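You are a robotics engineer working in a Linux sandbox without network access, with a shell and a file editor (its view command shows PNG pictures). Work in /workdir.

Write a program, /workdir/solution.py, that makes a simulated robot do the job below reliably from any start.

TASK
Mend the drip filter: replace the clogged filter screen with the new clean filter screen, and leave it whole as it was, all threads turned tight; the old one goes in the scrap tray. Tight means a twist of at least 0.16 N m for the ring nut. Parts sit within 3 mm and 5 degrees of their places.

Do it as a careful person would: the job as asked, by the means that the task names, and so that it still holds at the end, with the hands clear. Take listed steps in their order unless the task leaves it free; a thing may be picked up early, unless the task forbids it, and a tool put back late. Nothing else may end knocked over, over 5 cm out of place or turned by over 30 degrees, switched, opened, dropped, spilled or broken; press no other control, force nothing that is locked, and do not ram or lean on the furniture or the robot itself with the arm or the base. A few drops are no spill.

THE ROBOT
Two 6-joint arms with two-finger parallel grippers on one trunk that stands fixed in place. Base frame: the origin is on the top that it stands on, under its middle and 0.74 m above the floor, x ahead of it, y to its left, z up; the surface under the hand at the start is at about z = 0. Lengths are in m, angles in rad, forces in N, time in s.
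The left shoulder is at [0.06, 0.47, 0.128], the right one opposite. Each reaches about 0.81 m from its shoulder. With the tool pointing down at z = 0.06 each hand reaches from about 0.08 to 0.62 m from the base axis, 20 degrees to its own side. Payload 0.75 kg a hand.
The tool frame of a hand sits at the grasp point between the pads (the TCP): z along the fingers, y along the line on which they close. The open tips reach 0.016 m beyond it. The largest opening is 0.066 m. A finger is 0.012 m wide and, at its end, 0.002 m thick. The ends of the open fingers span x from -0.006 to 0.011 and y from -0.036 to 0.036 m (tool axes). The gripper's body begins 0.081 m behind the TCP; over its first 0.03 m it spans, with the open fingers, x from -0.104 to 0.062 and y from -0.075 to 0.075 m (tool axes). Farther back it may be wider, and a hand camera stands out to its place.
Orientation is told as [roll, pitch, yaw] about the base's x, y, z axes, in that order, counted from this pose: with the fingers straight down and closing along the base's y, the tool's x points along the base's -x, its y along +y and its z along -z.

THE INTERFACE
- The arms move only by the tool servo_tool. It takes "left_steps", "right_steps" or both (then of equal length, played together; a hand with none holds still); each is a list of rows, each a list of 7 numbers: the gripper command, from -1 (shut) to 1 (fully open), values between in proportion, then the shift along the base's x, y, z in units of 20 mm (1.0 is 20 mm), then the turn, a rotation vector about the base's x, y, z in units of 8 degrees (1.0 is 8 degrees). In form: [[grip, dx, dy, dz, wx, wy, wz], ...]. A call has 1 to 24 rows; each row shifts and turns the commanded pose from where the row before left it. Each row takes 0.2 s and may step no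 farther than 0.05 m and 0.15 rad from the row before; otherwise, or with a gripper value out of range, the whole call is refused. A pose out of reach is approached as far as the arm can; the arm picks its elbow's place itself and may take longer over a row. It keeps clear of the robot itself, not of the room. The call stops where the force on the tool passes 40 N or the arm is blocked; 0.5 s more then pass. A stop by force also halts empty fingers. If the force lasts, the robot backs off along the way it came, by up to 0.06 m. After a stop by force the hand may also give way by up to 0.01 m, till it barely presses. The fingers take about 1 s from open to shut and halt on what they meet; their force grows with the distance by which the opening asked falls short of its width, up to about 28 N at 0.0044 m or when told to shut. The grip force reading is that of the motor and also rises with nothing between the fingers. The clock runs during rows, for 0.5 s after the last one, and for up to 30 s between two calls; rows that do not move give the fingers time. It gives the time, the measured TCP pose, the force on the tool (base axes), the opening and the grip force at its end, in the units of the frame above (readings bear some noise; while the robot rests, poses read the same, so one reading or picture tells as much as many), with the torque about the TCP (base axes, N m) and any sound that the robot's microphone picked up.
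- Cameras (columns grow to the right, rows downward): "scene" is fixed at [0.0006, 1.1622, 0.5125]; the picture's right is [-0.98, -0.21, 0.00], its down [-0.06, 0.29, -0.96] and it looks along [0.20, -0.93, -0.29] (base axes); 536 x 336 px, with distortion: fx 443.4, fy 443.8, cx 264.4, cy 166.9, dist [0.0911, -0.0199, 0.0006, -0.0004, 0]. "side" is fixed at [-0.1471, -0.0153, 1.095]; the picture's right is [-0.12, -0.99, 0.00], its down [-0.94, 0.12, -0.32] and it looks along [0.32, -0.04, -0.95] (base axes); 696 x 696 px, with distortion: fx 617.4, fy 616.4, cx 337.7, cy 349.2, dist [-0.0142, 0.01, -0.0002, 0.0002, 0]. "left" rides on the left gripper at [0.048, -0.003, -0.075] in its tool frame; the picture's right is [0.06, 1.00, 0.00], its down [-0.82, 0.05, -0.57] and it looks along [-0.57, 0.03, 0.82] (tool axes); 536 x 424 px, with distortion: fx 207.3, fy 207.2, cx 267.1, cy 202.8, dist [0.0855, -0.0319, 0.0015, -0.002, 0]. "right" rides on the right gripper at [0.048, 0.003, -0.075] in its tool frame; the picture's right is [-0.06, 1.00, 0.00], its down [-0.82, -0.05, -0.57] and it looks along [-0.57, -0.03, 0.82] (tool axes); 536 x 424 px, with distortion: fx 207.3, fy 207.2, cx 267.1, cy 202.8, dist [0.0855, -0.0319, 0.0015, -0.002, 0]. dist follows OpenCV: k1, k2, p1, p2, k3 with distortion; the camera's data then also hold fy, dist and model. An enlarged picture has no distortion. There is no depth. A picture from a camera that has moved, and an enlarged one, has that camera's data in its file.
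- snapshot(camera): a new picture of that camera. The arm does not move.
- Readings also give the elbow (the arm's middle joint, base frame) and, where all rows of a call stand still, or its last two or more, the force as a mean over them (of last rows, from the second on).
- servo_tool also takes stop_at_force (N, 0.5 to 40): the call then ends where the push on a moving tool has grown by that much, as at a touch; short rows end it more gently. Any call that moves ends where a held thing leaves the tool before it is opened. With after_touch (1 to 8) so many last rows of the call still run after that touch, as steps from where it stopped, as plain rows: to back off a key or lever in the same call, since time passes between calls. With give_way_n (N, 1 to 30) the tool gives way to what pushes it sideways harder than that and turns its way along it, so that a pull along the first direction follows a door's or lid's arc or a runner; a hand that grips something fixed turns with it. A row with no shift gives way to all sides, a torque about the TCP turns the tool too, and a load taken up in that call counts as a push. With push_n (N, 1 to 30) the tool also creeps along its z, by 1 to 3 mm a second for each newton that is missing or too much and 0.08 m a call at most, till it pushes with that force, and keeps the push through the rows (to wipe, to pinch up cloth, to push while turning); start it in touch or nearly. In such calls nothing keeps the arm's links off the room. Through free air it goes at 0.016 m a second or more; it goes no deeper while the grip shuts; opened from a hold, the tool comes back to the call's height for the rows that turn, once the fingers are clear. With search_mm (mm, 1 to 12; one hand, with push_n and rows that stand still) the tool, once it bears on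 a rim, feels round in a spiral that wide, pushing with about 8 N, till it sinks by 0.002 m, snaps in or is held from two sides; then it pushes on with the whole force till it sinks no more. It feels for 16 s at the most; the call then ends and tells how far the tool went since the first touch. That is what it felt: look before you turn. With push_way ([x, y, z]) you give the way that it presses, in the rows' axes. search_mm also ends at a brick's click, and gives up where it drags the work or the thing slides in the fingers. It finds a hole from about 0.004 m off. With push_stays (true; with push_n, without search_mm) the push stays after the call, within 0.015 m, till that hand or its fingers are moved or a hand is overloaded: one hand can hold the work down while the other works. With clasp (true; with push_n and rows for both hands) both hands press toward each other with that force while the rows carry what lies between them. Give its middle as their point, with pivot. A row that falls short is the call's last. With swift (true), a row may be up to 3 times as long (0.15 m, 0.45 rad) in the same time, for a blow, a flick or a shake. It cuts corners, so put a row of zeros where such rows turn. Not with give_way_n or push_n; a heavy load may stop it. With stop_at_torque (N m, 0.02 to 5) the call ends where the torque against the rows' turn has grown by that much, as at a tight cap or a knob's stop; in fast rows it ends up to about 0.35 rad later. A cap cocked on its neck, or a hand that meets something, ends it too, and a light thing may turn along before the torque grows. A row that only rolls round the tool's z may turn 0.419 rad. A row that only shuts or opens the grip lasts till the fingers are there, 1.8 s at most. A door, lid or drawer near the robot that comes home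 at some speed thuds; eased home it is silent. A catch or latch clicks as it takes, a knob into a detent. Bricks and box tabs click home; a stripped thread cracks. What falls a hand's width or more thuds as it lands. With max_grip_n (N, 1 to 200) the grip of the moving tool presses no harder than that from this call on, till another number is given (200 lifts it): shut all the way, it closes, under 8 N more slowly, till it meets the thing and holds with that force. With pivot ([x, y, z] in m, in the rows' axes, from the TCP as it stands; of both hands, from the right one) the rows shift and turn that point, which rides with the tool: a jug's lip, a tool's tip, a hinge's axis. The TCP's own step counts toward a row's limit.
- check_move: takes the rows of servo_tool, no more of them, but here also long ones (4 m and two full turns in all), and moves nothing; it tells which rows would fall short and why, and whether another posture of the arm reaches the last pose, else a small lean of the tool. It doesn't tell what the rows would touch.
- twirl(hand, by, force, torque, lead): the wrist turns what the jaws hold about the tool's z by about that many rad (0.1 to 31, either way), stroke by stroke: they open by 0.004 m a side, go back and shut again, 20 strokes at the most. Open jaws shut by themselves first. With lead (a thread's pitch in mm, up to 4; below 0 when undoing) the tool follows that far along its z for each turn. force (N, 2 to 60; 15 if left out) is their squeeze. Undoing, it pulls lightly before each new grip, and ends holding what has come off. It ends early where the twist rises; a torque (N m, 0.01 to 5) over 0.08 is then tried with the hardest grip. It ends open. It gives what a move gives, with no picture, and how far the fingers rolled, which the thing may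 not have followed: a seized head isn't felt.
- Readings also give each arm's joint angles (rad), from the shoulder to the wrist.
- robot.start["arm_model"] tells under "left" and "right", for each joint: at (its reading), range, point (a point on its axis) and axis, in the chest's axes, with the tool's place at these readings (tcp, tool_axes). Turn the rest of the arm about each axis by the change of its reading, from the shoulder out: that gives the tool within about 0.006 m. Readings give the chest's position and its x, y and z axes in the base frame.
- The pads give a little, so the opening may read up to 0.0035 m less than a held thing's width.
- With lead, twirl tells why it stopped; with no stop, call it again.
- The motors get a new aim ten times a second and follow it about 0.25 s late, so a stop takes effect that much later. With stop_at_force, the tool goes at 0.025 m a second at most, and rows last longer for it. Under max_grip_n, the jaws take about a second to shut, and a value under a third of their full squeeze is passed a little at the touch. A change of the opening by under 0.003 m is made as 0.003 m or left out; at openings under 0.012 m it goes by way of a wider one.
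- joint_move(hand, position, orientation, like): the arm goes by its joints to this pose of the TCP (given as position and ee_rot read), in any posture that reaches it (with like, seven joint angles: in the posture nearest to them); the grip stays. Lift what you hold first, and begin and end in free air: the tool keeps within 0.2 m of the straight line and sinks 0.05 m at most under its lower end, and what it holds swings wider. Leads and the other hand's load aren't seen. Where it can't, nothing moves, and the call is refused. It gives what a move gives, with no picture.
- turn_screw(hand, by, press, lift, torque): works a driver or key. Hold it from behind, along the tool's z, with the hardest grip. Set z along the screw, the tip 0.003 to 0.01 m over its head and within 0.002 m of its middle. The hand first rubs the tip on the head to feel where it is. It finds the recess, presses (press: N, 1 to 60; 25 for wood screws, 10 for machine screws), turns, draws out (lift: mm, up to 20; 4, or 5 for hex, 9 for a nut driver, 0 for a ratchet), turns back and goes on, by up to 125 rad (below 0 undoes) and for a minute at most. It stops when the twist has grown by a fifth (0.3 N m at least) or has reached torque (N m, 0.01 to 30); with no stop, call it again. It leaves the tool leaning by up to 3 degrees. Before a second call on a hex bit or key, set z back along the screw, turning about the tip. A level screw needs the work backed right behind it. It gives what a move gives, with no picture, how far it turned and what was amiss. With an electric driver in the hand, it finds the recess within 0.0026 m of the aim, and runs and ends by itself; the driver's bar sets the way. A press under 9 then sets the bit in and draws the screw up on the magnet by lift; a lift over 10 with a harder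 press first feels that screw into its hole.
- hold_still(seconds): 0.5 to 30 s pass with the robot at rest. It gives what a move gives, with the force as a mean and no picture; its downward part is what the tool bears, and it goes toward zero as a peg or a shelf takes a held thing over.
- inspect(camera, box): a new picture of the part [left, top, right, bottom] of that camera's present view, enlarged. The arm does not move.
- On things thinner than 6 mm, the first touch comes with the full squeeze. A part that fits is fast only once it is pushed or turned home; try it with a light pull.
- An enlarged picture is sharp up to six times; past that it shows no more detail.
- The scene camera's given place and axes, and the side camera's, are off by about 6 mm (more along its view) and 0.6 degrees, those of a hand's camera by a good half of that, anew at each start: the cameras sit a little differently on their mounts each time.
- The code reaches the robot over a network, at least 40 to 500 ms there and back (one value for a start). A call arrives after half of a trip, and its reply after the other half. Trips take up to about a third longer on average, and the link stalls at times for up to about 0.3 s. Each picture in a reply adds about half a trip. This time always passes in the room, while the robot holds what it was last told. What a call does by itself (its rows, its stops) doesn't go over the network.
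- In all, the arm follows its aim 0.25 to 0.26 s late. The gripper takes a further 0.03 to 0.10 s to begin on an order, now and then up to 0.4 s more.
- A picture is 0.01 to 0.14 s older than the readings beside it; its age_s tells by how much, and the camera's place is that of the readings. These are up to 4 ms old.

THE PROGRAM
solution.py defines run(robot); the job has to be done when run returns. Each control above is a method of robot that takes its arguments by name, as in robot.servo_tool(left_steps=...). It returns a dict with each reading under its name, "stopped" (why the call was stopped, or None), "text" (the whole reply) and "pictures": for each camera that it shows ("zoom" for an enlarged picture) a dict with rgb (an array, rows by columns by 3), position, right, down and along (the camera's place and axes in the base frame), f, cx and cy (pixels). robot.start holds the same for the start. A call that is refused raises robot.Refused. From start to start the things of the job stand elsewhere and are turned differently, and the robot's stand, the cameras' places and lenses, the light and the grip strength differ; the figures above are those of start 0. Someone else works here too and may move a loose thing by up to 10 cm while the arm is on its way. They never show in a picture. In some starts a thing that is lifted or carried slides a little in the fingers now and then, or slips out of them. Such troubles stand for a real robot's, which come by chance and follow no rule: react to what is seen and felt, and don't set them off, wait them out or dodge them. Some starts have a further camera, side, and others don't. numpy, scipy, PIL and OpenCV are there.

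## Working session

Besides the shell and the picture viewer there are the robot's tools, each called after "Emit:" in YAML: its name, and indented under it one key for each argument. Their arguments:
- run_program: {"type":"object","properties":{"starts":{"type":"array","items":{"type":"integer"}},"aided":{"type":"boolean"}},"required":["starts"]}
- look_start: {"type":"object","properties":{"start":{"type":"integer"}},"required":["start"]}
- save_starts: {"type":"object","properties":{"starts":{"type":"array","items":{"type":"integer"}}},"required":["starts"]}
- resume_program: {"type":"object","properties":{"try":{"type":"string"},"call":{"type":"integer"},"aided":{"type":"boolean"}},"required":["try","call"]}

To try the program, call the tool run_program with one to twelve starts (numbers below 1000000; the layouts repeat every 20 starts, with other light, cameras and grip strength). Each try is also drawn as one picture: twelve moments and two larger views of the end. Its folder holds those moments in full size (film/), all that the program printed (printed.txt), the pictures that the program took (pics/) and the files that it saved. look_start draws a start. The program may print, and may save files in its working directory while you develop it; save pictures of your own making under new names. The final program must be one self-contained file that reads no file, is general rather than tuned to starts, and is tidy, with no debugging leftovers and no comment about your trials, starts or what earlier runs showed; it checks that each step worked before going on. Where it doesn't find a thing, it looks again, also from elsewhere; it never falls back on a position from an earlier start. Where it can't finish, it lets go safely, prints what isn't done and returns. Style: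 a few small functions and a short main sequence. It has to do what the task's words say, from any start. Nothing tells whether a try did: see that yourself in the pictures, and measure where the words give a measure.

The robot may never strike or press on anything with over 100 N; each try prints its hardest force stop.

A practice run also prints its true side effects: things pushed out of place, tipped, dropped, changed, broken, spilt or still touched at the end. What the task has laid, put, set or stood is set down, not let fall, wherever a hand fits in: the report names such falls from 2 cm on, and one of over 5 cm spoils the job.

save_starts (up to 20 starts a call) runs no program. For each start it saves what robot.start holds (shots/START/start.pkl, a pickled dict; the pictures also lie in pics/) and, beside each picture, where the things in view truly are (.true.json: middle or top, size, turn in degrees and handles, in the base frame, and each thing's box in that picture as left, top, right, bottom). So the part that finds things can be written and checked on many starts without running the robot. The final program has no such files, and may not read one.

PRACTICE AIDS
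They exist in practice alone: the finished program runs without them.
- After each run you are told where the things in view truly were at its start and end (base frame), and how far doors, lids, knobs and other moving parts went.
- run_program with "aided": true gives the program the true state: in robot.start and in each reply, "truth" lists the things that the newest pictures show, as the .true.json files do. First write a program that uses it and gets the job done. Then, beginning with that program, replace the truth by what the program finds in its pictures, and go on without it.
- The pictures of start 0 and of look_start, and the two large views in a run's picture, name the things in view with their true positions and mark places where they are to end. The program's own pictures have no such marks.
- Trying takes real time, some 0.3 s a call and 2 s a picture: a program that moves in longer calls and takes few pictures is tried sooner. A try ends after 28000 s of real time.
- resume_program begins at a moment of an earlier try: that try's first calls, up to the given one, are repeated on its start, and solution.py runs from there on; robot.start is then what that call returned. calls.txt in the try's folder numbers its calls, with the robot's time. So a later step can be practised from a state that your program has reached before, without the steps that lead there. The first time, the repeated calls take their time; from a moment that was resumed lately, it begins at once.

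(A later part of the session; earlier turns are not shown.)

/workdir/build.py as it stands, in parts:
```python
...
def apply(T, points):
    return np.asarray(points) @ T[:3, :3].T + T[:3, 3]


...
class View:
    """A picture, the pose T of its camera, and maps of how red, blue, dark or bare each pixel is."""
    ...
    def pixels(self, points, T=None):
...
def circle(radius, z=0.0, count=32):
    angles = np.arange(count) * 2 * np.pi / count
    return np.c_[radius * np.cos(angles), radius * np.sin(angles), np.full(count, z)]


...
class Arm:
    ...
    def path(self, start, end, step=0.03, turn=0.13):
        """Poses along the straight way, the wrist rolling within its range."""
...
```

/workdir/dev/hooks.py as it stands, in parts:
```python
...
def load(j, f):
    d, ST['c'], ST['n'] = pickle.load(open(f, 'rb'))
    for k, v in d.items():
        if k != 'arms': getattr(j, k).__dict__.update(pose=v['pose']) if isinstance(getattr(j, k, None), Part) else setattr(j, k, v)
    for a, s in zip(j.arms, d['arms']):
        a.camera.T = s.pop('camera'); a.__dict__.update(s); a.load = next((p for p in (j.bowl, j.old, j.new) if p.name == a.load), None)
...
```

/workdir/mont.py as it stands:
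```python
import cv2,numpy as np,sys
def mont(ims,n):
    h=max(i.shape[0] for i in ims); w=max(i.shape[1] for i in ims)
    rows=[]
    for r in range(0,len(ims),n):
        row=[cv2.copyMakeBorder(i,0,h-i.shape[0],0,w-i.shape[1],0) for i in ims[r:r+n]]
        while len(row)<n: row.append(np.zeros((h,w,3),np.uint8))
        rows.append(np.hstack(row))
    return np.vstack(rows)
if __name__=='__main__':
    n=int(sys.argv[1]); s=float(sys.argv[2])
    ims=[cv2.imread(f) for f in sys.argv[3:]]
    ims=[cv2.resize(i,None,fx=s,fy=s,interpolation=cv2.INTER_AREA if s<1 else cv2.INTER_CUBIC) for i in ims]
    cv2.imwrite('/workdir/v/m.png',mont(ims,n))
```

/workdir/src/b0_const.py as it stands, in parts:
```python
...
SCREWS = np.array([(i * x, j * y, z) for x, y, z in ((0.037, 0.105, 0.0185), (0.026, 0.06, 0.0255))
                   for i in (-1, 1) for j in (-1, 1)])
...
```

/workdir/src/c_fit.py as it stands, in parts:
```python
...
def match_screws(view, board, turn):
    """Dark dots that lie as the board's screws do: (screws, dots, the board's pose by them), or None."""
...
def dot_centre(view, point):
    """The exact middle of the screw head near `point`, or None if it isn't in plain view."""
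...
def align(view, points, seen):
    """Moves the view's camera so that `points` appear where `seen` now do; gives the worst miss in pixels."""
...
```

```bash
cd /workdir; sed -n 185,270p runs/024_start26/log.txt | cut -c1-220
```

```text
134 ===== fit_new_screen
134 travel right to [201 -95.3 219.5] strain 0.51 room 119
134 travel left to [280 450 320] strain 0.70 room 304
135 move l [288 453 319] ln [-0 -0] y-0 lagz -1 miss [0.5 -0.3 -1] 
136 move r [197 -96 216] ln [0 -1] y0 lagz -4 miss [-1.1 -5.3 -3.9] 
137 look fix [4.4 -0.2 -2.7] 0.8d
137 sightings clean screen 0.60@[218 -88] 0.06@[244 -13] 0.00@[725 -180]
137 spot clean screen True at [215.7 -83.6 39.3] lean [0 -0] ERR [0.7 1.4 -3.7] tilt 0 yaw -83
137 plan clean screen left tilt 11 yaw -60
137 travel left to [220.2 -91.5 122.6] strain 0.85 room 24
137 travel right to [280 -450 320] strain 0.70 room 304
138 move r [270 -447 316] ln [-0 -0] y0 lagz -4 miss [-0.8 -0.3 -3.6] 
139 move l [218 -84 116] ln [5 -9] y-60 lagz -7 miss [0.3 2.8 -6.8] 
140 look nofix
140 track clean screen q 0.66 at [203.1 -80 41.7] lean [2.1 -1.1] ERR [-11.9 5 -1.3] tilt 0 yaw -83
141 move l [204 -82 97] ln [5 -8] y-60 miss [0.4 0.8 -18.4] sh
142 look nofix
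142 track clean screen q 0.70 at [204.6 -81 42.1] lean [2.4 -0.8] ERR [-10.4 4 -0.9] tilt 0 yaw -83
143 move l [207 -83 61] ln [3 -10] y-60 miss [-0 1.2 8.9] sh
144 look nofix
144 track clean screen q 0.70 at [206.1 -81.4 44.4] lean [2.1 -0.6] ERR [-8.9 3.6 1.4] tilt 0 yaw -83
145 move l [209 -86 56] ln [4 -9] y-60 miss [1 -0.7 1.1] sh
146 look nofix
146 track clean screen q 0.70 at [206.3 -81.8 44.5] lean [2.1 -0.6] ERR [-8.7 3.2 1.5] tilt 0 yaw -83
147 set_grip (-1,) l [209 -85 56] ln [4 -9] y-60 lagz -0 Fz 1 w 22.6
148 move l [207 -84 74] ln [3 -8] y-60 lagz -11 Fz -4 w 22.6 miss [-1.2 1 -10.7] sh
149 look nofix
149 check_load q 0.64 at [204.9 -80.8 62.9] lean [2.6 -1.8] ERR [-9.1 3.2 1.9] tilt 1 yaw -83 grip@ [-0.2 0.2 52.9] tilt [11.6 -0]
150 move l [209 -87 119] ln [3 -8] y-60 Fz 3 w 22.6 miss [-0 -1.7 -9] sh
151 look nofix
151 check_load q 0.65 at [206.1 -83.5 107.6] lean [2.4 -1.7] ERR [-8.9 2.5 1.6] tilt 1 yaw -82 grip@ [-0.2 0.1 53] tilt [11.6 -0.1]
151 travel left to [273 96.6 171.8] strain 0.48 room 26
152 move l [208 -86 182] ln [4 -9] y-60 lagz 10 Fz -8 w 22.6 miss [-0.2 0.9 10.4] 
153 move l [273 97 179] ln [13 1] y1 lagz 8 Fz 2 w 22.6 miss [-0.7 -3.4 7.6] 
154 look nofix
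154 check_load q 0.73 at [268.3 97 168.4] lean [-0.3 -1] ERR [-7.7 2 -0.6] tilt 3 yaw -22 grip@ [0.8 -0.1 52.6] tilt [12.4 -0.3]
155 move l [274 99 181] ln [14 1] y1 Fz -4 w 22.6 miss [-1 -0.9 10] sh
156 look nofix
156 check_load q 0.74 at [269.5 99.3 170.4] lean [-1.8 -0.8] ERR [-8.5 2.3 -1.6] tilt 4 yaw -21 grip@ [0.7 -0.1 52.6] tilt [12.2 -0.3]
157 move l [275 100 172] ln [12 -0] y1 Fz 2 w 22.6 miss [0.2 0 1] sh
158 look nofix
158 check_load q 0.74 at [269.9 100 161.6] lean [0.3 0.3] ERR [-8.1 2 -0.4] tilt 2 yaw -21 grip@ [0.9 -0.1 52.5] tilt [12.5 -0.3]
159 look nofix
159 check_load q 0.71 at [269.9 100 161.6] lean [0.3 0.3] ERR [-8.1 2 -0.4] tilt 2 yaw -21 grip@ [0.9 -0.1 52.5] tilt [12.5 -0.3]
160 move l [275 100 157] ln [13 -0] y1 Fz 1 w 22.6 miss [-0.2 -0 1.5] sh
161 look nofix
161 check_load q 0.73 at [269.6 100 146] lean [0 -0] ERR [-8.4 3 -1] tilt 3 yaw -22 grip@ [1.1 -0.1 52.4] tilt [12.7 -0.3]
162 move l [276 99 144] ln [14 -2] y0 lagz 16 Fz 15 w 22.6 miss [1.1 -1 15.8] sh
163 look nofix
164 move l [275 101 153] ln [12 0] y1 Fz -2 w 22.6 miss [-0.5 1.3 -2.8] sh
165 look nofix
165 check_load q 0.75 at [269.3 101.3 142.1] lean [1.2 -0.6] ERR [-8.7 2.3 -0.9] tilt 1 yaw -22 grip@ [1.1 -0 52.1] tilt [13.5 -0.6]
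166 move l [275 100 155] ln [13 -0] y1 Fz -1 w 22.6 miss [0 -0.3 -0.1] sh
167 look nofix
167 check_load q 0.77 at [270.1 99.7 144.4] lean [0.1 -0.2] ERR [-7.9 2.7 -0.6] tilt 3 yaw -21 grip@ [1 -0.1 52.1] tilt [13.4 -0.7]
168 move l [276 98 144] ln [15 -2] y0 lagz 16 Fz 15 w 22.6 miss [1.1 -2 16] sh
169 look nofix
170 move l [275 100 155] ln [14 -1] y1 Fz -3 w 22.6 miss [0.3 0.4 0.1] sh
171 look nofix
171 check_load q 0.75 at [270.4 100.3 144.6] lean [0.9 -0.1] ERR [-8.6 2.3 -1.4] tilt 2 yaw -22 grip@ [0.7 0 52.1] tilt [14.5 -0.9]
172 move l [276 98 144] ln [15 -2] y1 lagz 16 Fz 11 w 22.6 miss [1.2 -2.4 16.1] sh
173 look nofix
174 move l [274 100 155] ln [14 -1] y1 Fz -2 w 22.6 miss [-0.5 0 0.2] sh
175 look nofix
175 check_load q 0.76 at [269.5 100.1 144.8] lean [1.2 -0.3] ERR [-8.5 2.1 -1.2] tilt 2 yaw -22 grip@ [0.6 0.1 52] tilt [15.4 -1.1]
176 move l [275 100 155] ln [16 -1] y1 Fz -2 w 22.6 miss [0.9 0.2 -0.2] sh
177 look nofix
177 check_load q 0.76 at [271 100.2 144.2] lean [-0.2 -0] ERR [-8 3.2 -1.8] tilt 3 yaw -22 grip@ [0.5 0 52] tilt [15.4 -1]
178 move l [274 101 155] ln [15 -1] y1 Fz -3 w 22.6 miss [-0.4 0.7 -0.3] sh
179 look nofix
179 check_load q 0.75 at [269.5 100.7 144.2] lean [0.1 0] ERR [-8.5 2.7 -1.8] tilt 3 yaw -22 grip@ [0.5 0 52] tilt [15.4 -1]
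180 move l [276 98 144] ln [17 -2] y1 lagz 16 Fz 13 w 22.6 miss [2.1 -1.6 15.7] sh
181 look nofix
182 move l [274 100 155] ln [15 -1] y1 Fz -2 w 22.6 miss [0 0.1 0.3] sh
183 look nofix
183 check_load q 0.75 at [270 100 145] lean [1.3 -0.4] ERR [-8 3 -1] tilt 2 yaw -22 grip@ [0.3 0.2 51.8] tilt [16.6 -1.4]
184 move l [273 100 155] ln [17 -1] y1 Fz -4 w 22.6 miss [-0.6 -0.4 -0.1] sh
185 look nofix
185 check_load q 0.75 at [269.5 99.6 144.3] lean [-0.2 0.2] ERR [-8.5 2.6 -1.7] tilt 3 yaw -22 grip@ [0.2 0.1 51.9] tilt [16.6 -1.4]
186 move l [276 98 144] ln [18 -3] y0 lagz 16 Fz 15 w 22.6 miss [2.1 -2.2 15.6] sh
187 look nofix
188 move l [275 100 155] ln [17 -1] y1 Fz -1 w 22.6 miss [0.6 -0.2 -0.3] sh
188 ===== fit_new_screen
188 travel left to [273.2 95.6 171] strain 0.39 room 26
189 move l [275 97 170] ln [15 -5] y-14 lagz -1 Fz 1 w 22.6 miss [1 -2.2 -1.3] 
190 look nofix
```

```bash
cd /workdir; cat src/a_geo.py src/b_vis.py src/c_fit.py; ls runs/024_start26/pics | sed -n 60,80p
```

```text
import itertools
from contextlib import contextmanager
from dataclasses import dataclass

import cv2
import numpy as np
from numpy.linalg import inv, norm
from scipy import ndimage
from scipy.optimize import least_squares
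from scipy.spatial.transform import Rotation

UP = np.array([0.0, 0.0, 1.0])
DOWN = np.diag([-1.0, 1.0, -1.0])


def rot(vector):
    return Rotation.from_rotvec(vector).as_matrix()


def rotvec(matrix):
    return Rotation.from_matrix(matrix).as_rotvec()


def unit(v):
    return v / np.maximum(norm(v, axis=-1, keepdims=True), 1e-9)


def pose(position=(0, 0, 0), rotation=np.eye(3)):
    T = np.eye(4)
    T[:3, :3], T[:3, 3] = rotation, position
    return T


def apply(T, points):
    return np.asarray(points) @ T[:3, :3].T + T[:3, 3]


def raised(T, height):
    return pose(height * UP) @ T


def pointing(yaw=0.0, tilt=0.0):
    return rot([0, 0, yaw]) @ rot([0, -tilt, 0]) @ DOWN


def swing(a, b):
    """The shortest rotation vector that turns the unit vector a into b."""
    axis = np.cross(a, b)
    return unit(axis) * np.arctan2(norm(axis), a @ b)


def camera_pose(picture):
    axes = np.c_[picture["right"], picture["down"], picture["along"]]
    return pose(picture["position"], Rotation.from_matrix(axes).as_matrix())


class View:
    """A picture, the pose T of its camera, and maps of how red, blue, dark or bare each pixel is."""

    def __init__(self, picture, T, arm=None, reading=None):
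        self.T, self.arm, self.reading = T, arm, reading
        self.focal = np.array([picture["f"], picture.get("fy", picture["f"])])
        self.centre = np.array([picture["cx"], picture["cy"]])
        self.lens = np.array(picture.get("dist", np.zeros(5)), float)
        rgb = np.asarray(picture["rgb"], np.float32)
        r, g, b = cv2.split(rgb)
        self.light = rgb.mean(-1)
        self.dark = np.log(280 / (self.light + 25))
        self.red = np.clip((r - g) / (3 * self.light + 40) / 0.35, 0, 1)
        self.blue = np.clip((b - r) / (3 * self.light + 40) / 0.3, 0, 1)
        smooth = np.log(cv2.GaussianBlur(rgb, (0, 0), 1) + 5)
        hue = smooth[..., ::2] - smooth[..., 1:2]
        greenish = (hue.max(-1) < -0.05) & (self.light > 60)
        hue -= np.median(hue[greenish], axis=0) if greenish.any() else 0
        self.table = (np.clip(2 - norm(hue, axis=-1) / 0.07, 0, 1) * (self.light > 50)).astype(np.float32)
        self.metal = (np.clip(hue[..., 1] / 0.15, 0, 1) * (hue[..., 0] < hue[..., 1] + 0.03) * (self.light > 60))

    def pixels(self, points, T=None):
        T = self.T if T is None else T
        q = (np.asarray(points) - T[:3, 3]) @ T[:3, :3]
        x, y = np.moveaxis(q[..., :2] / np.maximum(q[..., 2:], 1e-3), -1, 0)
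        k1, k2, p1, p2, k3 = self.lens
        r = np.minimum(x * x + y * y, 3.2)
        gain = 1 + r * (k1 + r * (k2 + r * k3))
        bent = [x * gain + 2 * p1 * x * y + p2 * (r + 2 * x * x), y * gain + 2 * p2 * x * y + p1 * (r + 2 * y * y)]
        return np.stack(bent, -1) * self.focal + self.centre

    def sample(self, image, points):
        uv = np.moveaxis(self.pixels(points)[..., ::-1], -1, 0)
        return ndimage.map_coordinates(image, uv, np.float32, order=1)


def grid(centre, half, step):
    ticks = np.arange(-half, half + step / 2, step)
    return np.stack(np.meshgrid(ticks, ticks, [0], indexing="ij"), -1)[:, :, 0] + centre


def circle(radius, z=0.0, count=32):
    angles = np.arange(count) * 2 * np.pi / count
    return np.c_[radius * np.cos(angles), radius * np.sin(angles), np.full(count, z)]


def peaks(image, width, least, most):
    """Row and column of the strongest local maxima."""
    found = np.argwhere((image == ndimage.maximum_filter(image, width)) & (image > least))
    return found[np.argsort(-image[tuple(found.T)])[:most]]


def outline(view, solids, T):
    """Points on the outline of convex solids at the pose T, and the way out at each, in the solids' frame."""
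    eye = apply(inv(T), view.T[:3, 3])
    points, outward = [], []
    for solid in solids:
        flat = view.pixels(apply(T, solid)).astype(np.float32)
        hull = cv2.convexHull(flat, returnPoints=False)[:, 0]
        hull = np.r_[hull, hull[0]]
        run = np.r_[0, np.cumsum(norm(np.diff(flat[hull], axis=0), axis=1) + 1e-6)]
        edge, share = np.divmod(np.interp((np.arange(56) + 0.5) / 56 * run[-1], run, np.arange(len(hull))), 1)
        start, along = solid[hull][edge.astype(int)], np.diff(solid[hull], axis=0)[edge.astype(int)]
        here = start + share[:, None] * along
        across = unit(np.cross(along, here - eye))
        points.append(here)
        outward.append(across * np.sign((across * (here - solid.mean(0))).sum(1, keepdims=True)))
    points = np.concatenate(points)
    pixel = norm(points - eye, axis=1, keepdims=True) / view.focal[0]
    return points, np.concatenate(outward) * pixel


def fit(view, shade, solids, T, spread, pivot=(0, 0, 0)):
    """The pose near T at which the solids' outline lies on edges of the map `shade`, and how much of it does.

    `spread` tells how far off T may be: turns about the pivot, then shifts, along T's own axes."""
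    spread, pivot, rng = np.asarray(spread, float), np.asarray(pivot, float), np.random.default_rng(0)

    def moved(x):
        R = rot(x[:3] * spread[:3])
        return T @ pose(pivot + x[3:] * spread[3:] - R @ pivot, R)

    x, scatter = np.zeros(6), np.eye(6)
    for _ in range(7):
        points, outward = outline(view, solids, moved(x))
        trials = rng.multivariate_normal(x, scatter, 250)
        turns, shifts = rot(trials[:, :3] * spread[:3]).transpose(0, 2, 1), trials[:, None, 3:] * spread[3:]
        centres = view.pixels(apply(T, (points - pivot) @ turns + pivot + shifts))
        blur = np.clip(0.3 * norm(centres.std(0), axis=1).mean(), 0.7, 12)
        soft = cv2.GaussianBlur(shade, (0, 0), blur)
        inside, outside = (view.sample(soft, apply(T, (points + side * blur * outward - pivot) @ turns + pivot + shifts))
                           for side in (-1, 1))
        score = np.clip(inside - outside, -0.2, 0.5).mean(1)
        best = trials[np.argsort(-score * np.exp(-0.02 * (trials ** 2).sum(1)))[:25]]
        x, scatter = best.mean(0), 0.85 * np.cov(best.T) + 0.15 * scatter
    for reach in (4, 3, 2):
        points, outward = outline(view, solids, moved(x))
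        steps = np.linspace(-reach - 2, reach + 2, 8 * reach + 17)
        profile = view.sample(shade, apply(moved(x), points[:, None] + outward[:, None] * steps[:, None]))
        fall = -ndimage.gaussian_filter1d(profile, 3, order=1)[:, 8:-8] * 10
        strength = np.clip(fall.max(1) / 0.25 - 0.3, 0, 1)
        crest = np.maximum(fall - 0.8 * fall.max(1, keepdims=True), 1e-9)
        offset = crest @ steps[8:-8] / crest.sum(1)
        seen, normal = apply(moved(x), points + outward * offset[:, None]), outward @ moved(x)[:3, :3].T

        def misses(x):
            return ((apply(moved(x), points) - seen) * normal).sum(1) / (normal ** 2).sum(1)

        for _ in range(3):
            weight = np.sqrt(strength / (1 + (misses(x) / 0.7) ** 2))
            x = least_squares(lambda x: np.r_[weight * misses(x), x], x).x
    return moved(x), np.mean(strength * (abs(misses(x)) < 1))


def match_screws(view, board, turn):
    """Dark dots that lie as the board's screws do: (screws, dots, the board's pose by them), or None."""
    ground = grid(board[:3, 3] + 0.021 * UP, 0.17, 0.0007)
    dark = cv2.GaussianBlur(view.sample(view.dark, ground), (0, 0), 0.8)
    around = cv2.circle(np.zeros((19, 19), np.uint8), (9, 9), 8, 1)
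    core = cv2.erode(dark, cv2.getStructuringElement(cv2.MORPH_ELLIPSE, (5, 5)))
    dots = ground[tuple(peaks(cv2.GaussianBlur(core - cv2.dilate(dark, around), (0, 0), 1), 9, 0.07, 25).T)]
    screws = apply(board, SCREWS)
    want, have = screws[:, :2] @ [1, 1j], dots[:, :2] @ [1, 1j]
    middle, best, found = board[:2, 3] @ [1, 1j], 3, None
    for (a, b), (i, j) in itertools.product(itertools.combinations(range(8), 2), itertools.permutations(range(len(dots)), 2)):
        k = (have[i] - have[j]) / (want[a] - want[b])
        shift = (middle - want[a]) * k + have[i] - middle
        if abs(abs(k) - 1) > 0.15 or abs(np.angle(k)) > turn or abs(shift) > 0.06:
            continue
        gaps = abs(((want - want[a]) * k + have[i])[:, None] - have)
        score = np.clip(1 - (gaps.min(1) / 0.008) ** 2, 0, 1).sum()
        if score > best:
            hit = gaps.min(1) < 0.008
            there = pose([shift.real, shift.imag, 0]) @ board @ pose(rotation=rot(np.angle(k) * UP))
            best, found = score, (screws[hit], dots[gaps.argmin(1)[hit]], there)
    return found


def dot_centre(view, point):
    """The exact middle of the screw head near `point`, or None if it isn't in plain view."""
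    for _ in range(3):
        offsets = grid(np.zeros(3), 0.0065, 0.0002)
        light, radius = view.sample(view.light, point + offsets), norm(offsets, axis=-1)
        rim, plane = (radius > 0.005) & (radius < 0.0063), offsets + UP
        light = light / np.maximum(plane @ np.linalg.lstsq(plane[rim], light[rim], rcond=None)[0], 1)
        depth = 1 - np.median(light[radius < 0.002])
        if depth < 0.15 or light[rim].std() > 0.3 * depth or light[rim].min() <= 0:
            return None
        weight = np.clip(((1 - light) / depth - 0.3) / 0.4, 0, 1) * (radius < 0.0052)
        point = point + np.tensordot(weight, offsets, 2) / weight.sum()
    return point


def align(view, points, seen):
    """Moves the view's camera so that `points` appear where `seen` now do; gives the worst miss in pixels."""
    pixels, start = view.pixels(seen), view.T

    def misses(x):
        T = start @ pose(x[3:] * 0.1, rot(x[:3] * 0.3))
        return np.r_[(view.pixels(points, T) - pixels).ravel() / 0.2, x]

    x = least_squares(misses, np.zeros(6), loss="soft_l1").x
    view.T = start @ pose(x[3:] * 0.1, rot(x[:3] * 0.3))
    return norm(view.pixels(points) - pixels, axis=1).max()


def fix_on_board(view, board):
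    """Puts the view's camera where the board's screws say that it is; False if too few of them show."""
    match, before = match_screws(view, board, 0.25), view.T
    if match and len(match[0]) >= 5:
        align(view, *match[:2])
        for slack in np.array([0.02, 0.0035]) * view.focal[0]:
            pairs = [(screw, dot_centre(view, screw)) for screw in apply(board, SCREWS)]
            pairs = [pair for pair in pairs if pair[1] is not None and norm(np.diff(view.pixels(pair), axis=0)) < slack]
            miss = align(view, *np.swapaxes(pairs, 0, 1)) if len(pairs) >= 5 else np.inf
        if miss < slack and norm(rotvec(view.T[:3, :3] @ before[:3, :3].T)) < 0.25:
            return True
    view.T = before
    return False
120_left.png
123_left.json
123_left.png
126_left.json
126_left.png
129_left.json
129_left.png
136_left.json
136_left.png
140_left.json
140_left.png
142_left.json
142_left.png
144_left.json
144_left.png
147_left.json
147_left.png
150_left.json
150_left.png
152_left.json
152_left.png
```

```bash
cd /workdir; cat dev/hooks.py dev/off.py mk.sh
```

```text
# ---------------- dev hooks
import pickle, time, traceback, os, sys, json
np.set_printoptions(suppress=True, precision=1, linewidth=200)
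LOG = open('log.txt', 'w'); ST = dict(n=0, t=0, truth={}, depth=0, pics=[], job=None)
import re
def log(*a): print(f"{ST['n']}", re.sub(r'\[ ', '[', re.sub(r' +', ' ', re.sub(r'(\d)\.(?=[ \]])', r'\1', ' '.join(map(str, a))))).replace(' ]', ']'), file=LOG, flush=True)
class Spy:
    def __init__(s, r): s.r = r; s.start = r.start; s.Refused = r.Refused
    def __getattr__(s, k):
        f = getattr(s.r, k)
        def g(**kw):
            o = f(**kw); ST['n'] += 1; ST['t'] = o.get('t', ST['t'])
            for t in o.get('truth', []):
                if 'centre' in t:
                    old = ST['truth'].get(t['name']); ST['truth'][t['name']] = t
            if o.get('stopped'): log('STOP', o['stopped'][:150])
            for kk in o:
                if any(w in kk for w in ('sound', 'hear', 'micro')): log('SOUND', kk, o[kk])
            if o.get('pictures'): ST['pic'] = list(o['pictures'].values())[0]
            return o
        return g
NAMES = {'bowl': ('ring nut', 0.01), 'clogged screen': ('clogged filter screen', 0.0425), 'clean screen': ('clean filter screen', 0.0425), 'scrap tray': ('scrap tray', 0.014)}
def true_xyz(job, P):
    "believed point -> true base frame, by the board"
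    c = ST.get('c')
    if c is None or job.board is None: return P
    B = job.board if job.board[0, 0] > 0 else job.board @ pose(rotation=rot(np.pi * UP))
    return apply(inv(B), P) + c
def vs(job, part, T):
    n, h = NAMES[part.name]; t = ST['truth'].get(n)
    if T is None: return 'none'
    s = f"at {true_xyz(job, apply(T, h * UP)) * 1000} lean {np.degrees(T[:2, 2])}"
    return s + (f" ERR {(true_xyz(job, apply(T, h * UP)) - t['centre']) * 1000} tilt {t['tilt']} yaw {t['yaw']:.0f}" if t else '')
def hand(a):
    T = a.true(); j = ST['job']; p = true_xyz(j, T[:3, 3]) * 1000
    lag = (a.reading() - a.aim)[2, 3] * 1000
    return f"{a.side[0]} {p.round()} ln {np.degrees(T[:2, 2]).round()} y{np.degrees(np.arctan2(-T[0, 1], T[1, 1])):.0f}" + (f" lagz {lag:.0f}" if lag else '') + (f" Fz {a.read('force')[2]:.0f} w {a.read('width') * 1000:.1f}" if a.grip < 1 else '')
def wrap(cls, name, after=None, before=None):
    f = getattr(cls, name)
    def g(s, *a, **k):
        if before: log(name, before(s, *a, **k))
        ST['depth'] += 1
        try: r = f(s, *a, **k)
        except Trouble as e:
            if not getattr(e, 'told', 0): log('TROUBLE', name, e); e.told = 1
            raise
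        finally: ST['depth'] -= 1
        if after: log(name, after(s, r, *a, **k))
        return r
    g.__name__ = name; setattr(cls, name, g)
_fit = fit
def fit(view, shade, solids, T, spread, pivot=(0, 0, 0)):
    r = _fit(view, shade, solids, T, spread, pivot); ST['q'] = r[1]
    if ST.get('keep'): ST['pics'].append(dict(n=ST['n'], who=ST['keep'], pic=ST['pic'], T=view.T, solids=solids, T0=T, spread=spread, pivot=pivot, out=r, truth=dict(ST['truth']), board=ST['job'].board, c=ST.get('c'), tool=view.arm.true()))
    return r
def keeping(cls, name):
    f = getattr(cls, name)
    def g(s, *a, **k):
        ST['keep'] = name
        try: return f(s, *a, **k)
        finally: ST['keep'] = None
    setattr(cls, name, g)
for n_ in ('track', 'check_load', 'nut_height'): keeping(Job, n_)
_fix = fix_on_board
def fix_on_board(view, board):
    b = view.T; r = _fix(view, board); M = inv(view.arm.camera.T)
    ST['fix'] = f"fix {((view.T @ M) - (b @ M))[:3, 3] * 1000} {np.degrees(norm(rotvec(view.T[:3, :3] @ b[:3, :3].T))):.1f}d" if r else 'nofix'
    return r
wrap(Arm, 'move', lambda a, r, T, *x, **k: f"{hand(a)} miss {(a.true() - T)[:3, 3] * 1000} {'sh' if k.get('shake') else ''}")
wrap(Arm, 'set_grip', lambda a, r, *x: f"{x} {hand(a)}")
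wrap(Arm, 'twist', lambda a, r: f"{r:.2f} nut {ST['truth'].get('ring nut', {}).get('yaw')}")
wrap(Bench, 'look', lambda j, r, a, *x, **k: ST['fix'])
wrap(Bench, 'take_bearings', lambda j, r, a: ST['fix'])
wrap(Bench, 'anchor', lambda j, r, f: f"board {j.board[:3, 3] * 1000} {np.degrees(rotvec(j.board[:3, :3]))} " + ' '.join(f"{a.error[:3, 3] * 1000} {np.degrees(rotvec(a.error[:3, :3]))}" for a in j.arms))
wrap(Bench, 'sightings', lambda j, r, p, *x: f"{p.name} " + ' '.join(f"{q:.2f}@{(T[:2, 3] * 1000).round()}" for q, T in r[:6]))
wrap(Bench, 'spot', lambda j, r, p, v: f"{p.name} {r} {vs(j, p, p.pose)}")
wrap(Bench, 'travel', None, lambda j, a, T: f"{a.side} to {T[:3, 3] * 1000} strain {a.strain(T):.2f} room {j.clearance(a, T) * 1000:.0f}")
wrap(Job, 'track', lambda j, r, a, p: f"{p.name} q {ST['q']:.2f} {vs(j, p, p.pose)}")
wrap(Job, 'check_load', lambda j, r, a, *x, **k: f"q {ST['q']:.2f} {vs(j, a.load, r)} grip@ {apply(a.hold, [PAD, 0, 0]) * 1000} tilt {np.degrees(a.hold[:2, 2])}")
wrap(Job, 'nut_height', lambda j, r, a: f"{r * 1000:.1f} q {ST['q']:.2f} {vs(j, j.bowl, j.bowl.pose)}")
wrap(Job, 'grip_nut', lambda j, r, a, *x, **k: f"{np.array(r) * 1000} " + str([(t['centre'], t['yaw'], t['tilt']) for n, t in ST['truth'].items() if n in ('ring nut', 'filter bowl')]))
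wrap(Job, 'nut_lifts', lambda j, r, a: r)
wrap(Job, 'undo_nut', lambda j, r: str([(t['centre'], t['yaw'], t['tilt']) for n, t in ST['truth'].items() if n in ('ring nut', 'filter bowl')]))
wrap(Job, 'plan', lambda j, r, p, *x: f"{p.name} {r[0].side} tilt {np.degrees(r[1][0, 2]):.0f} yaw {np.degrees(rotvec(p.pose[:3, :3])[2]):.0f}")
STEPS = ['survey', 'take_off_bowl', 'scrap_old_screen', 'fit_new_screen', 'put_back_bowl', 'tighten_nut']
def save(j):
    d = {k: (v.__dict__ if isinstance(v, Part) else v) for k, v in j.__dict__.items() if k not in ('arms',)}
    d['arms'] = [{k: (v.T if k == 'camera' else v.name if isinstance(v, Part) else v) for k, v in a.__dict__.items() if k not in ('robot', 'reply')} for a in j.arms]
    pickle.dump((d, ST['c'], ST['n']), open(f"state{ST['n']}.pkl", 'wb'))
def load(j, f):
    d, ST['c'], ST['n'] = pickle.load(open(f, 'rb'))
    for k, v in d.items():
        if k != 'arms': getattr(j, k).__dict__.update(pose=v['pose']) if isinstance(getattr(j, k, None), Part) else setattr(j, k, v)
    for a, s in zip(j.arms, d['arms']):
        a.camera.T = s.pop('camera'); a.__dict__.update(s); a.load = next((p for p in (j.bowl, j.old, j.new) if p.name == a.load), None)
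_run, _init = run, Bench.__init__
CFG = json.load(open('/workdir/dev/cfg.json'))
def init(j, robot):
    ST['job'] = j
    if CFG.get('resume'):
        now = robot.start; robot.start = pickle.load(open(os.path.dirname(CFG['resume']) + '/start.pkl', 'rb')); _init(j, robot); load(j, CFG['resume'])
        for a in j.arms: a.reply = robot.servo_tool(left_steps=[[j.arms[0].grip, 0, 0, 0, 0, 0, 0]]) if 'left_position' not in now else now
    else: _init(j, robot)
    pickle.dump({k: v for k, v in robot.start.items()}, open('start.pkl', 'wb'))
Bench.__init__ = init
def step(name):
    f = getattr(Job, name)
    def g(j):
        if STEPS.index(name) < STEPS.index(CFG.get('from', 'survey')) or STEPS.index(name) > STEPS.index(CFG.get('to', 'tighten_nut')): return
        log('=====', name); save(j); return f(j)
    g.__name__ = name; setattr(Job, name, g)
for n_ in STEPS: step(n_)
def run(robot):
    ST['c'] = None
    for t in robot.start.get('truth', []):
        if t['name'] == 'ring nut': ST['c'] = np.array(t['centre']) * [1, 1, 0]
    t0 = time.time()
    try: _run(Spy(robot))
    except Exception: log(traceback.format_exc()); print(traceback.format_exc()[-600:])
    save(ST['job']); pickle.dump(ST['pics'], open('fits.pkl', 'wb')); log('robot', ST['t'], 'real', time.time() - t0, 'cpu', time.process_time())
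import sys, pickle, glob; sys.path.insert(0,'/workdir')
from build import *
np.set_printoptions(suppress=True, precision=3, linewidth=200)
class R: pass
def job(run, n=None):
    r = R(); r.start = pickle.load(open(f'/workdir/runs/{run}/start.pkl', 'rb')); j = Job(r)
    ns = sorted(int(f.split('state')[-1][:-4]) for f in glob.glob(f'/workdir/runs/{run}/state*.pkl'))
    d, j.c, _ = pickle.load(open(f'/workdir/runs/{run}/state{n or [x for x in ns if x][0]}.pkl', 'rb'))
    for k, v in d.items():
        if k != 'arms': getattr(j, k).__dict__.update(pose=v['pose']) if isinstance(getattr(j, k, None), Part) else setattr(j, k, v)
    for a, s in zip(j.arms, d['arms']):
        a.camera.T = s.pop('camera'); a.__dict__.update(s); a.load = next((p for p in (j.bowl, j.old, j.new) if p.name == a.load), None)
    return j
#!/bin/sh
# mk.sh [final | json-cfg]
cd /workdir; cat src/a_geo.py src/b_vis.py src/b0_const.py src/c_fit.py src/d_arm.py src/e_job.py src/f_steps.py > build.py
if [ "$1" = final ]; then cp build.py solution.py; else echo "${1:-{\}}" > dev/cfg.json; cat build.py dev/hooks.py > solution.py; fi
python3 -m py_compile solution.py; wc -l build.py; cat dev/cfg.json
```

```bash
cd /workdir; cat > dev/t16.py <<'E'
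import sys; sys.path.insert(0,'/workdir/dev')
from off import *
run, n = sys.argv[1], int(sys.argv[2])
F = [f for f in pickle.load(open(f'/workdir/runs/{run}/fits.pkl','rb')) if f['n']==n][0]
v = View(F['pic'], F['T']); im = np.ascontiguousarray(F['pic']['rgb'])[..., ::-1].copy()
im = cv2.resize(im, None, fx=2, fy=2, interpolation=cv2.INTER_CUBIC)
for p in v.pixels(apply(F['board'], SCREWS)): cv2.circle(im, tuple((p*2+0.5).astype(int)), 9, (0,255,255), 1)
m = match_screws(v, F['board'], .25); print(m and len(m[0]))
if m:
    for p in v.pixels(m[1]): cv2.circle(im, tuple((p*2+0.5).astype(int)), 5, (255,0,255), 1)
    print(align(v, *m[:2]))
    print([dot_centre(v, s) is not None for s in apply(F['board'], SCREWS)])
cv2.imwrite('/workdir/v/m.png', im)
E
rm -f v/m.png; python3 dev/t16.py 024_start26 161; for r in runs/024*; do echo $r $(grep -c "look nofix" $r/log.txt) $(grep -c "look fix" $r/log.txt) $(sed -n '/=== fit_new/,/=== put_back/p' $r/log.txt | grep "look" | awk '{printf "%s", ($3=="fix"?"F":".")}') $(sed -n '/=== put_back/,/=== tighten/p' $r/log.txt | grep "look" | awk '{printf "%s", ($3=="fix"?"F":".")}'); done
```

```text
None
runs/024_start21 33 31 .......FFFFFFF FF....F....FFF.F
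runs/024_start22 27 36 .......FFFFFF ......FFFFFFFFF
runs/024_start23 32 36 F.......FFFFFFFFF .......FFFFFFFFF
runs/024_start24 37 28 ......FFFFFF ........FFFFFFFFF
runs/024_start25 30 44 ........FFFFFFFFFFFFF .......FFFFFFF
runs/024_start26 77 16 F...................................................................
runs/024_start27 31 34 .......FFFFFF.F .......FFFFFFFF
runs/024_start28 36 37 ........FFFFFFFFFFFFFF .......FFFFFFFFFF
runs/024_start29 34 43 .........FFFFFFFFF .........FFFFFFFFFFFFFFFF
runs/024_start30 31 32 .......FFFFFFFF ........FFFFFFFF
runs/024_start31 30 30 ......FFFFFF .........FFFF.F
runs/024_start34 18 55 ......FFFFFFFFFFFFFFF .......FFFFFFFFF
```

View /workdir/v/m.png

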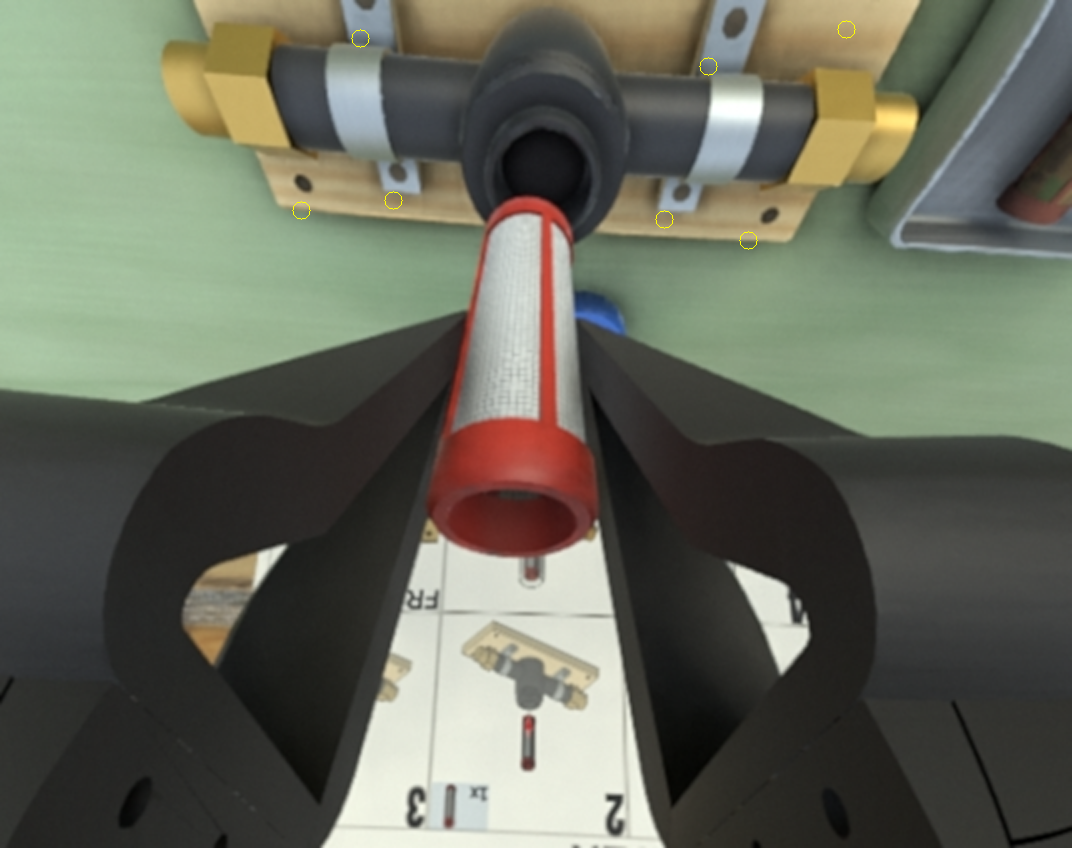

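```bash
cd /workdir; grep -n -B9 -A14 "TROUBLE" runs/024_start25/log.txt | cut -c1-200 | head -90; grep -n "TROUBLE\|Trouble" runs/024*/printed.txt; grep -h SOUND runs/024*/log.txt | sort | uniq -c | head
```

```text
113-88 travel left to [170.7 46.6 234.5] strain 0.67 room 24
114-89 move l [173 47 239] ln [-1 3] y0 lagz 5 miss [-0.7 -2.5 4.7] 
115-90 look fix [-0.5 1.3 0.6] 0.5d
116-90 track bowl q 0.59 at [169.2 49.8 101.5] lean [-0.6 0.1] ERR [-0.8 -0.2 8.5] tilt 0 yaw 61
117-91 move l [174 47 222] ln [-1 3] y1 miss [1 -2.5 4.9] sh
118-92 look fix [-0 0 -0] 0.1d
119-92 track bowl q 0.57 at [169.5 50 96.3] lean [-0.5 -0.2] ERR [-0.5 0 3.3] tilt 0 yaw 61
120-93 move l [172 52 133] ln [0 1] y1 miss [-1.2 1.8 -3.1] sh
121-94 look fix [0.4 -1.1 -0.4] 0.7d
122:94 TROUBLE track the bowl isn't where it was
123-94 ===== take_off_bowl
124-94 travel left to [170.7 46.6 215] strain 0.61 room 17
125-95 move l [173 48 208] ln [0 1] y1 lagz -7 miss [-1.4 -1.6 -7.4] 
126-96 take_bearings fix [-0.1 0.7 0.3] 0.5d
127-97 move l [174 47 216] ln [-0 -0] y1 miss [0.5 -3.2 1.5] sh
128-98 take_bearings fix [0.2 0.2 -0.7] 0.1d
129-99 move l [170 52 142] ln [-0 -0] y-2 miss [-0.7 2.3 1.6] sh
130-100 take_bearings fix [0.1 -1.1 0.2] 0.5d
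131-101 move l [171 51 140] ln [-0 0] y-2 miss [0.5 0.7 0.3] sh
132-102 take_bearings fix [-0.2 0.1 -0.1] 0.1d
133-105 move l [169 50 139] ln [-1 2] y-180 miss [0.5 0.1 -0.5] sh
134-106 take_bearings fix [-1.6 0.3 0.1] 0.5d
135-107 move l [168 50 138] ln [-0 0] y-180 miss [-1.3 -0.2 -2.4] sh
136-108 take_bearings fix [0.2 -0 -0] 0.1d
runs/024_start25/printed.txt:1:Trouble: the bowl isn't where it was.
runs/024_start25/printed.txt:2:Trouble: the scrap tray isn't where it was.
runs/024_start26/printed.txt:1:Trouble: the clean screen won't go in.
runs/024_start26/printed.txt:2:Trouble: the clean screen won't go in.
runs/024_start26/printed.txt:3:Trouble: the clean screen won't go in.
```

```bash
cd /workdir; grep -n -B9 -A14 "scrap tray False" runs/024_start25/log.txt | cut -c1-200 | head -40; cat dev/ov.py; rm -f v/m.png; python3 dev/ov.py 024_start25 92 94
```

```text
203-153 look fix [-0.1 0.4 0.2] 0.1d
204-153 check_load q 0.53 at [168.7 49.5 148.6] lean [0.1 -0.2] ERR [-1.3 0.5 -0.4] tilt 0 yaw -90 grip@ [1.3 -0.3 58.7] tilt [12.7 0.2]
205-154 move l [174 49 200] ln [12 1] y1 Fz -1 w 22.3 miss [0 -1.3 -3] sh
206-155 look fix [0.1 -0.1 -0.2] 0.3d
207-155 check_load q 0.53 at [169.4 48.7 182.6] lean [0.1 -0] ERR [-0.6 -0.3 -0.4] tilt 0 yaw -90 grip@ [1.1 -0.2 58.7] tilt [12.4 0.3]
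208-155 travel left to [141.8 267.7 233.2] strain 0.70 room 174
209-156 move l [152 269 245] ln [1 -1] y15 lagz 12 Fz 4 w 22.3 miss [3.1 -2.8 12.1] 
210-157 look fix [-7.6 -1 0.4] 1.2d
211-157 sightings scrap tray 0.32@[414 2] 0.25@[107 448] 0.22@[577 232]
212:157 spot scrap tray False at [169.2 276.4 17.1] lean [0 0] ERR [9.2 6.4 3.1] tilt 0 yaw -90
213-157 ===== scrap_old_screen
214-157 travel left to [146.7 273.1 208.9] strain 0.69 room 149
215-158 move l [155 277 221] ln [0 -1] y1 lagz 12 Fz 5 w 22.3 miss [1.3 0.4 12.4] 
216-159 look fix [-0.3 -0.9 0] 0.2d
217-159 sightings scrap tray 0.79@[152 267] 0.29@[349 552] 0.23@[364 -37]
218-159 spot scrap tray True at [159.2 270.5 17.1] lean [0 0] ERR [-0.8 0.5 3.1] tilt 0 yaw -90
219-160 look fix [0 0 -0.1] 0.0d
220-160 check_load q 0.52 at [147.3 276.2 205.2] lean [11.6 1.8] ERR [-0.7 0.2 -0.8] tilt 12 yaw -90 grip@ [0.5 -0.2 59] tilt [11.7 0.3]
221-160 travel left to [151.6 266.6 106.9] strain 0.52 room 55
222-161 move l [160 271 121] ln [-24 5] y-13 lagz 14 Fz 3 w 22.3 miss [1.4 0.8 14.1] 
223-162 move l [159 272 84] ln [-24 5] y-13 Fz 2 w 22.3 miss [-0.2 1.4 12.1] sh
224-163 move l [161 269 60] ln [-24 6] y-14 lagz 3 Fz 5 w 22.3 miss [1.8 -1.1 2.8] 
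225-164 set_grip (-1, 5) l [160 270 59] ln [-24 6] y-14 lagz 2 Fz 4 w 23.2
226-165 move l [178 266 25] ln [-24 6] y-14 lagz -0 Fz 3 w 23.5 miss [-3.4 1.9 -0.1] 
# ov.py run idx... : overlay of saved fits
import sys, pickle; sys.path.insert(0,'/workdir')
from build import *
def overlay(f, T=None, solids=None, scale=4, half=70):
    v = View(f['pic'], f['T']); T = f['out'][0] if T is None else T; solids = solids or f['solids']
    im = np.ascontiguousarray(f['pic']['rgb'][..., ::-1]); pts = v.pixels(apply(T, outline(v, solids, T)[0]))
    half = int(max(np.ptp(pts, axis=0).max() / 2 + 20, 40)); c = (pts.min(0) + pts.max(0)) / 2; scale = 500 / (2 * half)
    M = np.array([[scale, 0, 250 - scale * c[0]], [0, scale, 250 - scale * c[1]]])
    big = cv2.warpAffine(im, M, (500, 500), flags=cv2.INTER_CUBIC)
    for p in pts: cv2.circle(big, tuple(int(round(x)) for x in M @ [*p, 1]), 1, (0, 255, 255), -1)
    cv2.putText(big, f"{f['n']} {f['who']} q{f['out'][1]:.2f}", (5, 15), 0, .5, (255, 255, 255), 1)
    return big
def sheet(ims, name='v/m.png', n=3):
    ims = ims + [np.zeros_like(ims[0])] * (-len(ims) % n)
    cv2.imwrite(name, np.vstack([np.hstack(ims[i:i + n]) for i in range(0, len(ims), n)]))
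if __name__ == '__main__':
    F = pickle.load(open(f'runs/{sys.argv[1]}/fits.pkl', 'rb'))
    if len(sys.argv) == 2: print([(f['n'], f['who'], round(f['out'][1], 2)) for f in F])
    else: sheet([overlay([f for f in F if f['n'] == int(n)][-1]) for n in sys.argv[2:]])
```

View /workdir/v/m.png

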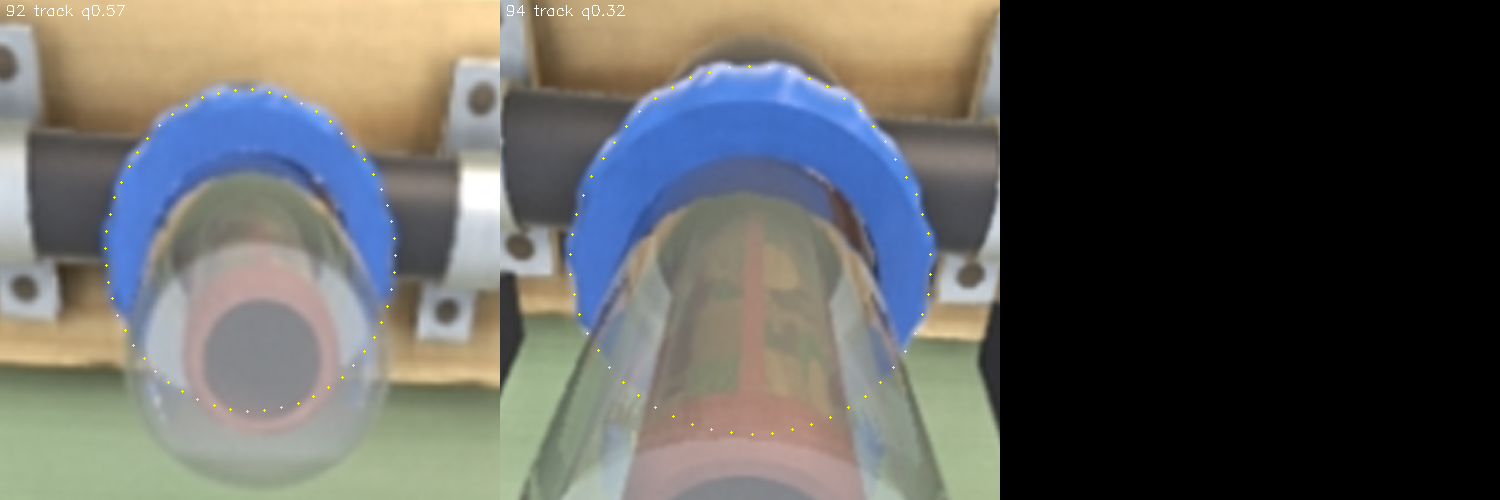

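```bash
cd /workdir; python3 - <<'E'
import pickle, glob, collections, numpy as np
Q=collections.defaultdict(list)
for f in sorted(glob.glob('runs/024*/fits.pkl')):
    for x in pickle.load(open(f,'rb')):
        k=(x['who'], 'nut' if len(x['solids'])==1 and abs(x['solids'][0][:,0].max()-.0287)<1e-3 else 'tray' if x['solids'][0][:,0].max()>.04 else f"screen{len(x['solids'])}")
        Q[k].append(x['out'][1])
for k,v in Q.items(): print(k,len(v),np.round(np.percentile(v,[0,2,10,50,100]),2))
E
grep -h "sightings scrap" runs/024*/log.txt | awk '{print $4,$5,$6,$7}' | sed 's/@\[[^]]*\]//g' | tr '\n' ';'; ls runs/024_start25/pics | grep -A3 "15[5-9]" | head -20; cat runs/024_start25/calls.txt | sed -n 155,160p | cut -c1-100
```

```text
('nut_height', 'nut') 199 [0.28 0.32 0.37 0.43 0.55]
('track', 'nut') 122 [0.32 0.39 0.44 0.62 0.78]
('check_load', 'nut') 138 [0.34 0.4  0.44 0.58 0.82]
('track', 'screen1') 59 [0.49 0.5  0.62 0.79 1.  ]
('check_load', 'screen2') 182 [0.38 0.4  0.49 0.65 0.77]
('track', 'screen2') 51 [0.41 0.52 0.53 0.69 0.77]
tray 0.91 0.88@[317;tray 0.79 0.34@[682;tray 0.91 0.38@[665;tray 0.93 0.71@[174;tray 0.76 0.29@[384;tray 0.91 0.46@[439;tray 0.88 0.66@[206;tray 0.79 0.19@[390;tray 0.89 0.32@[435;tray 0.93 0.93@[312;tray 0.73 ;tray 0.89 0.25@[586;tray 0.93 0.73@[157;tray 0.32 0.25@[107;tray 0.79 0.29@[349;tray 0.91 0.25@[380;tray 0.86 0.61@[259;tray 0.73 ;tray 0.89 0.52@[535;tray 0.89 0.73@[209;tray 0.79 0.27@[162;tray 0.91 0.40@[399;tray 0.93 0.91@[307;tray 0.79 0.25@[489;tray 0.88 0.43@[574;tray 0.86 0.59@[172;tray 0.79 ;tray 0.89 0.36@[471;tray 0.86 0.73@[174;tray 0.77 0.25@[440;tray 0.91 0.35@[576;tray 0.93 0.88@[262;tray 0.79 0.32@[508;tray 0.89 0.27@[539;tray 0.91 0.75@[208;tray 0.79 0.36@[463;tray 0.91 0.28@[474;155_left.json
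155_left.png
158_left.json
158_left.png
160_left.json
160_left.png
163_left.json
155 348.7 s snapshot
156 351.9 s servo_tool
157 352.0 s snapshot
158 353.7 s servo_tool
159 353.8 s snapshot
160 354.3 s snapshot
```

```bash
cd /workdir; rm -f v/m.png; ls runs/024_start25/pics | grep "15[0-9]\|16[0-2]" | grep png; python3 mont.py 3 1 runs/024_start25/pics/155_left.png runs/024_start25/pics/158_left.png runs/024_start25/pics/160_left.png
```

```text
155_left.png
158_left.png
160_left.png
```

View /workdir/v/m.png

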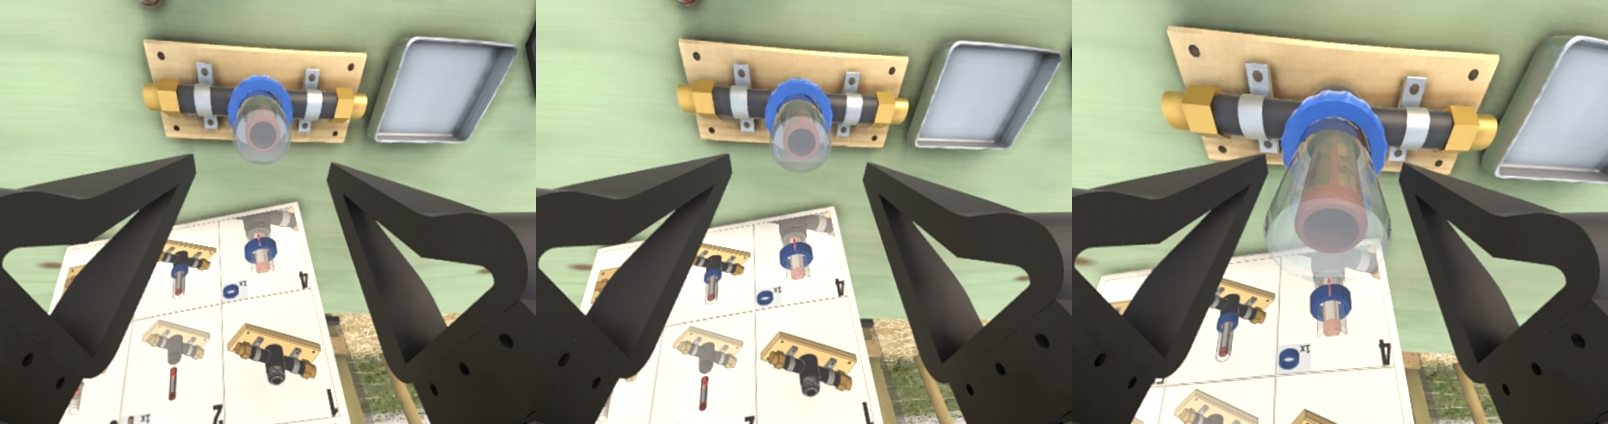

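```bash
cd /workdir; cat > dev/pic.py <<'E'
# pic.py run call... : montage of the pictures of these calls
import sys, glob, os, subprocess
def pic(run, n):
    calls=[l.split() for l in open(f'/workdir/runs/{run}/calls.txt') if l[0].isdigit()]
    shots=[int(c[0]) for c in calls if c[3].rstrip(':') in ('snapshot','inspect')]
    files=[f for f in sorted(glob.glob(f'/workdir/runs/{run}/pics/*.png')) if not os.path.basename(f).startswith('000')]
    assert len(shots)==len(files),(len(shots),len(files))
    return files[shots.index(n)]
if __name__=='__main__':
    fs=[pic(sys.argv[1],int(n)) for n in sys.argv[2:]]; print(fs)
    if os.path.exists('v/m.png'): os.remove('v/m.png')
    subprocess.run(['python3','mont.py',str(min(3,len(fs))),'1']+fs)
E
python3 dev/pic.py 024_start25 157 159
```

```text
['/workdir/runs/024_start25/pics/192_left.png', '/workdir/runs/024_start25/pics/194_left.png']
```

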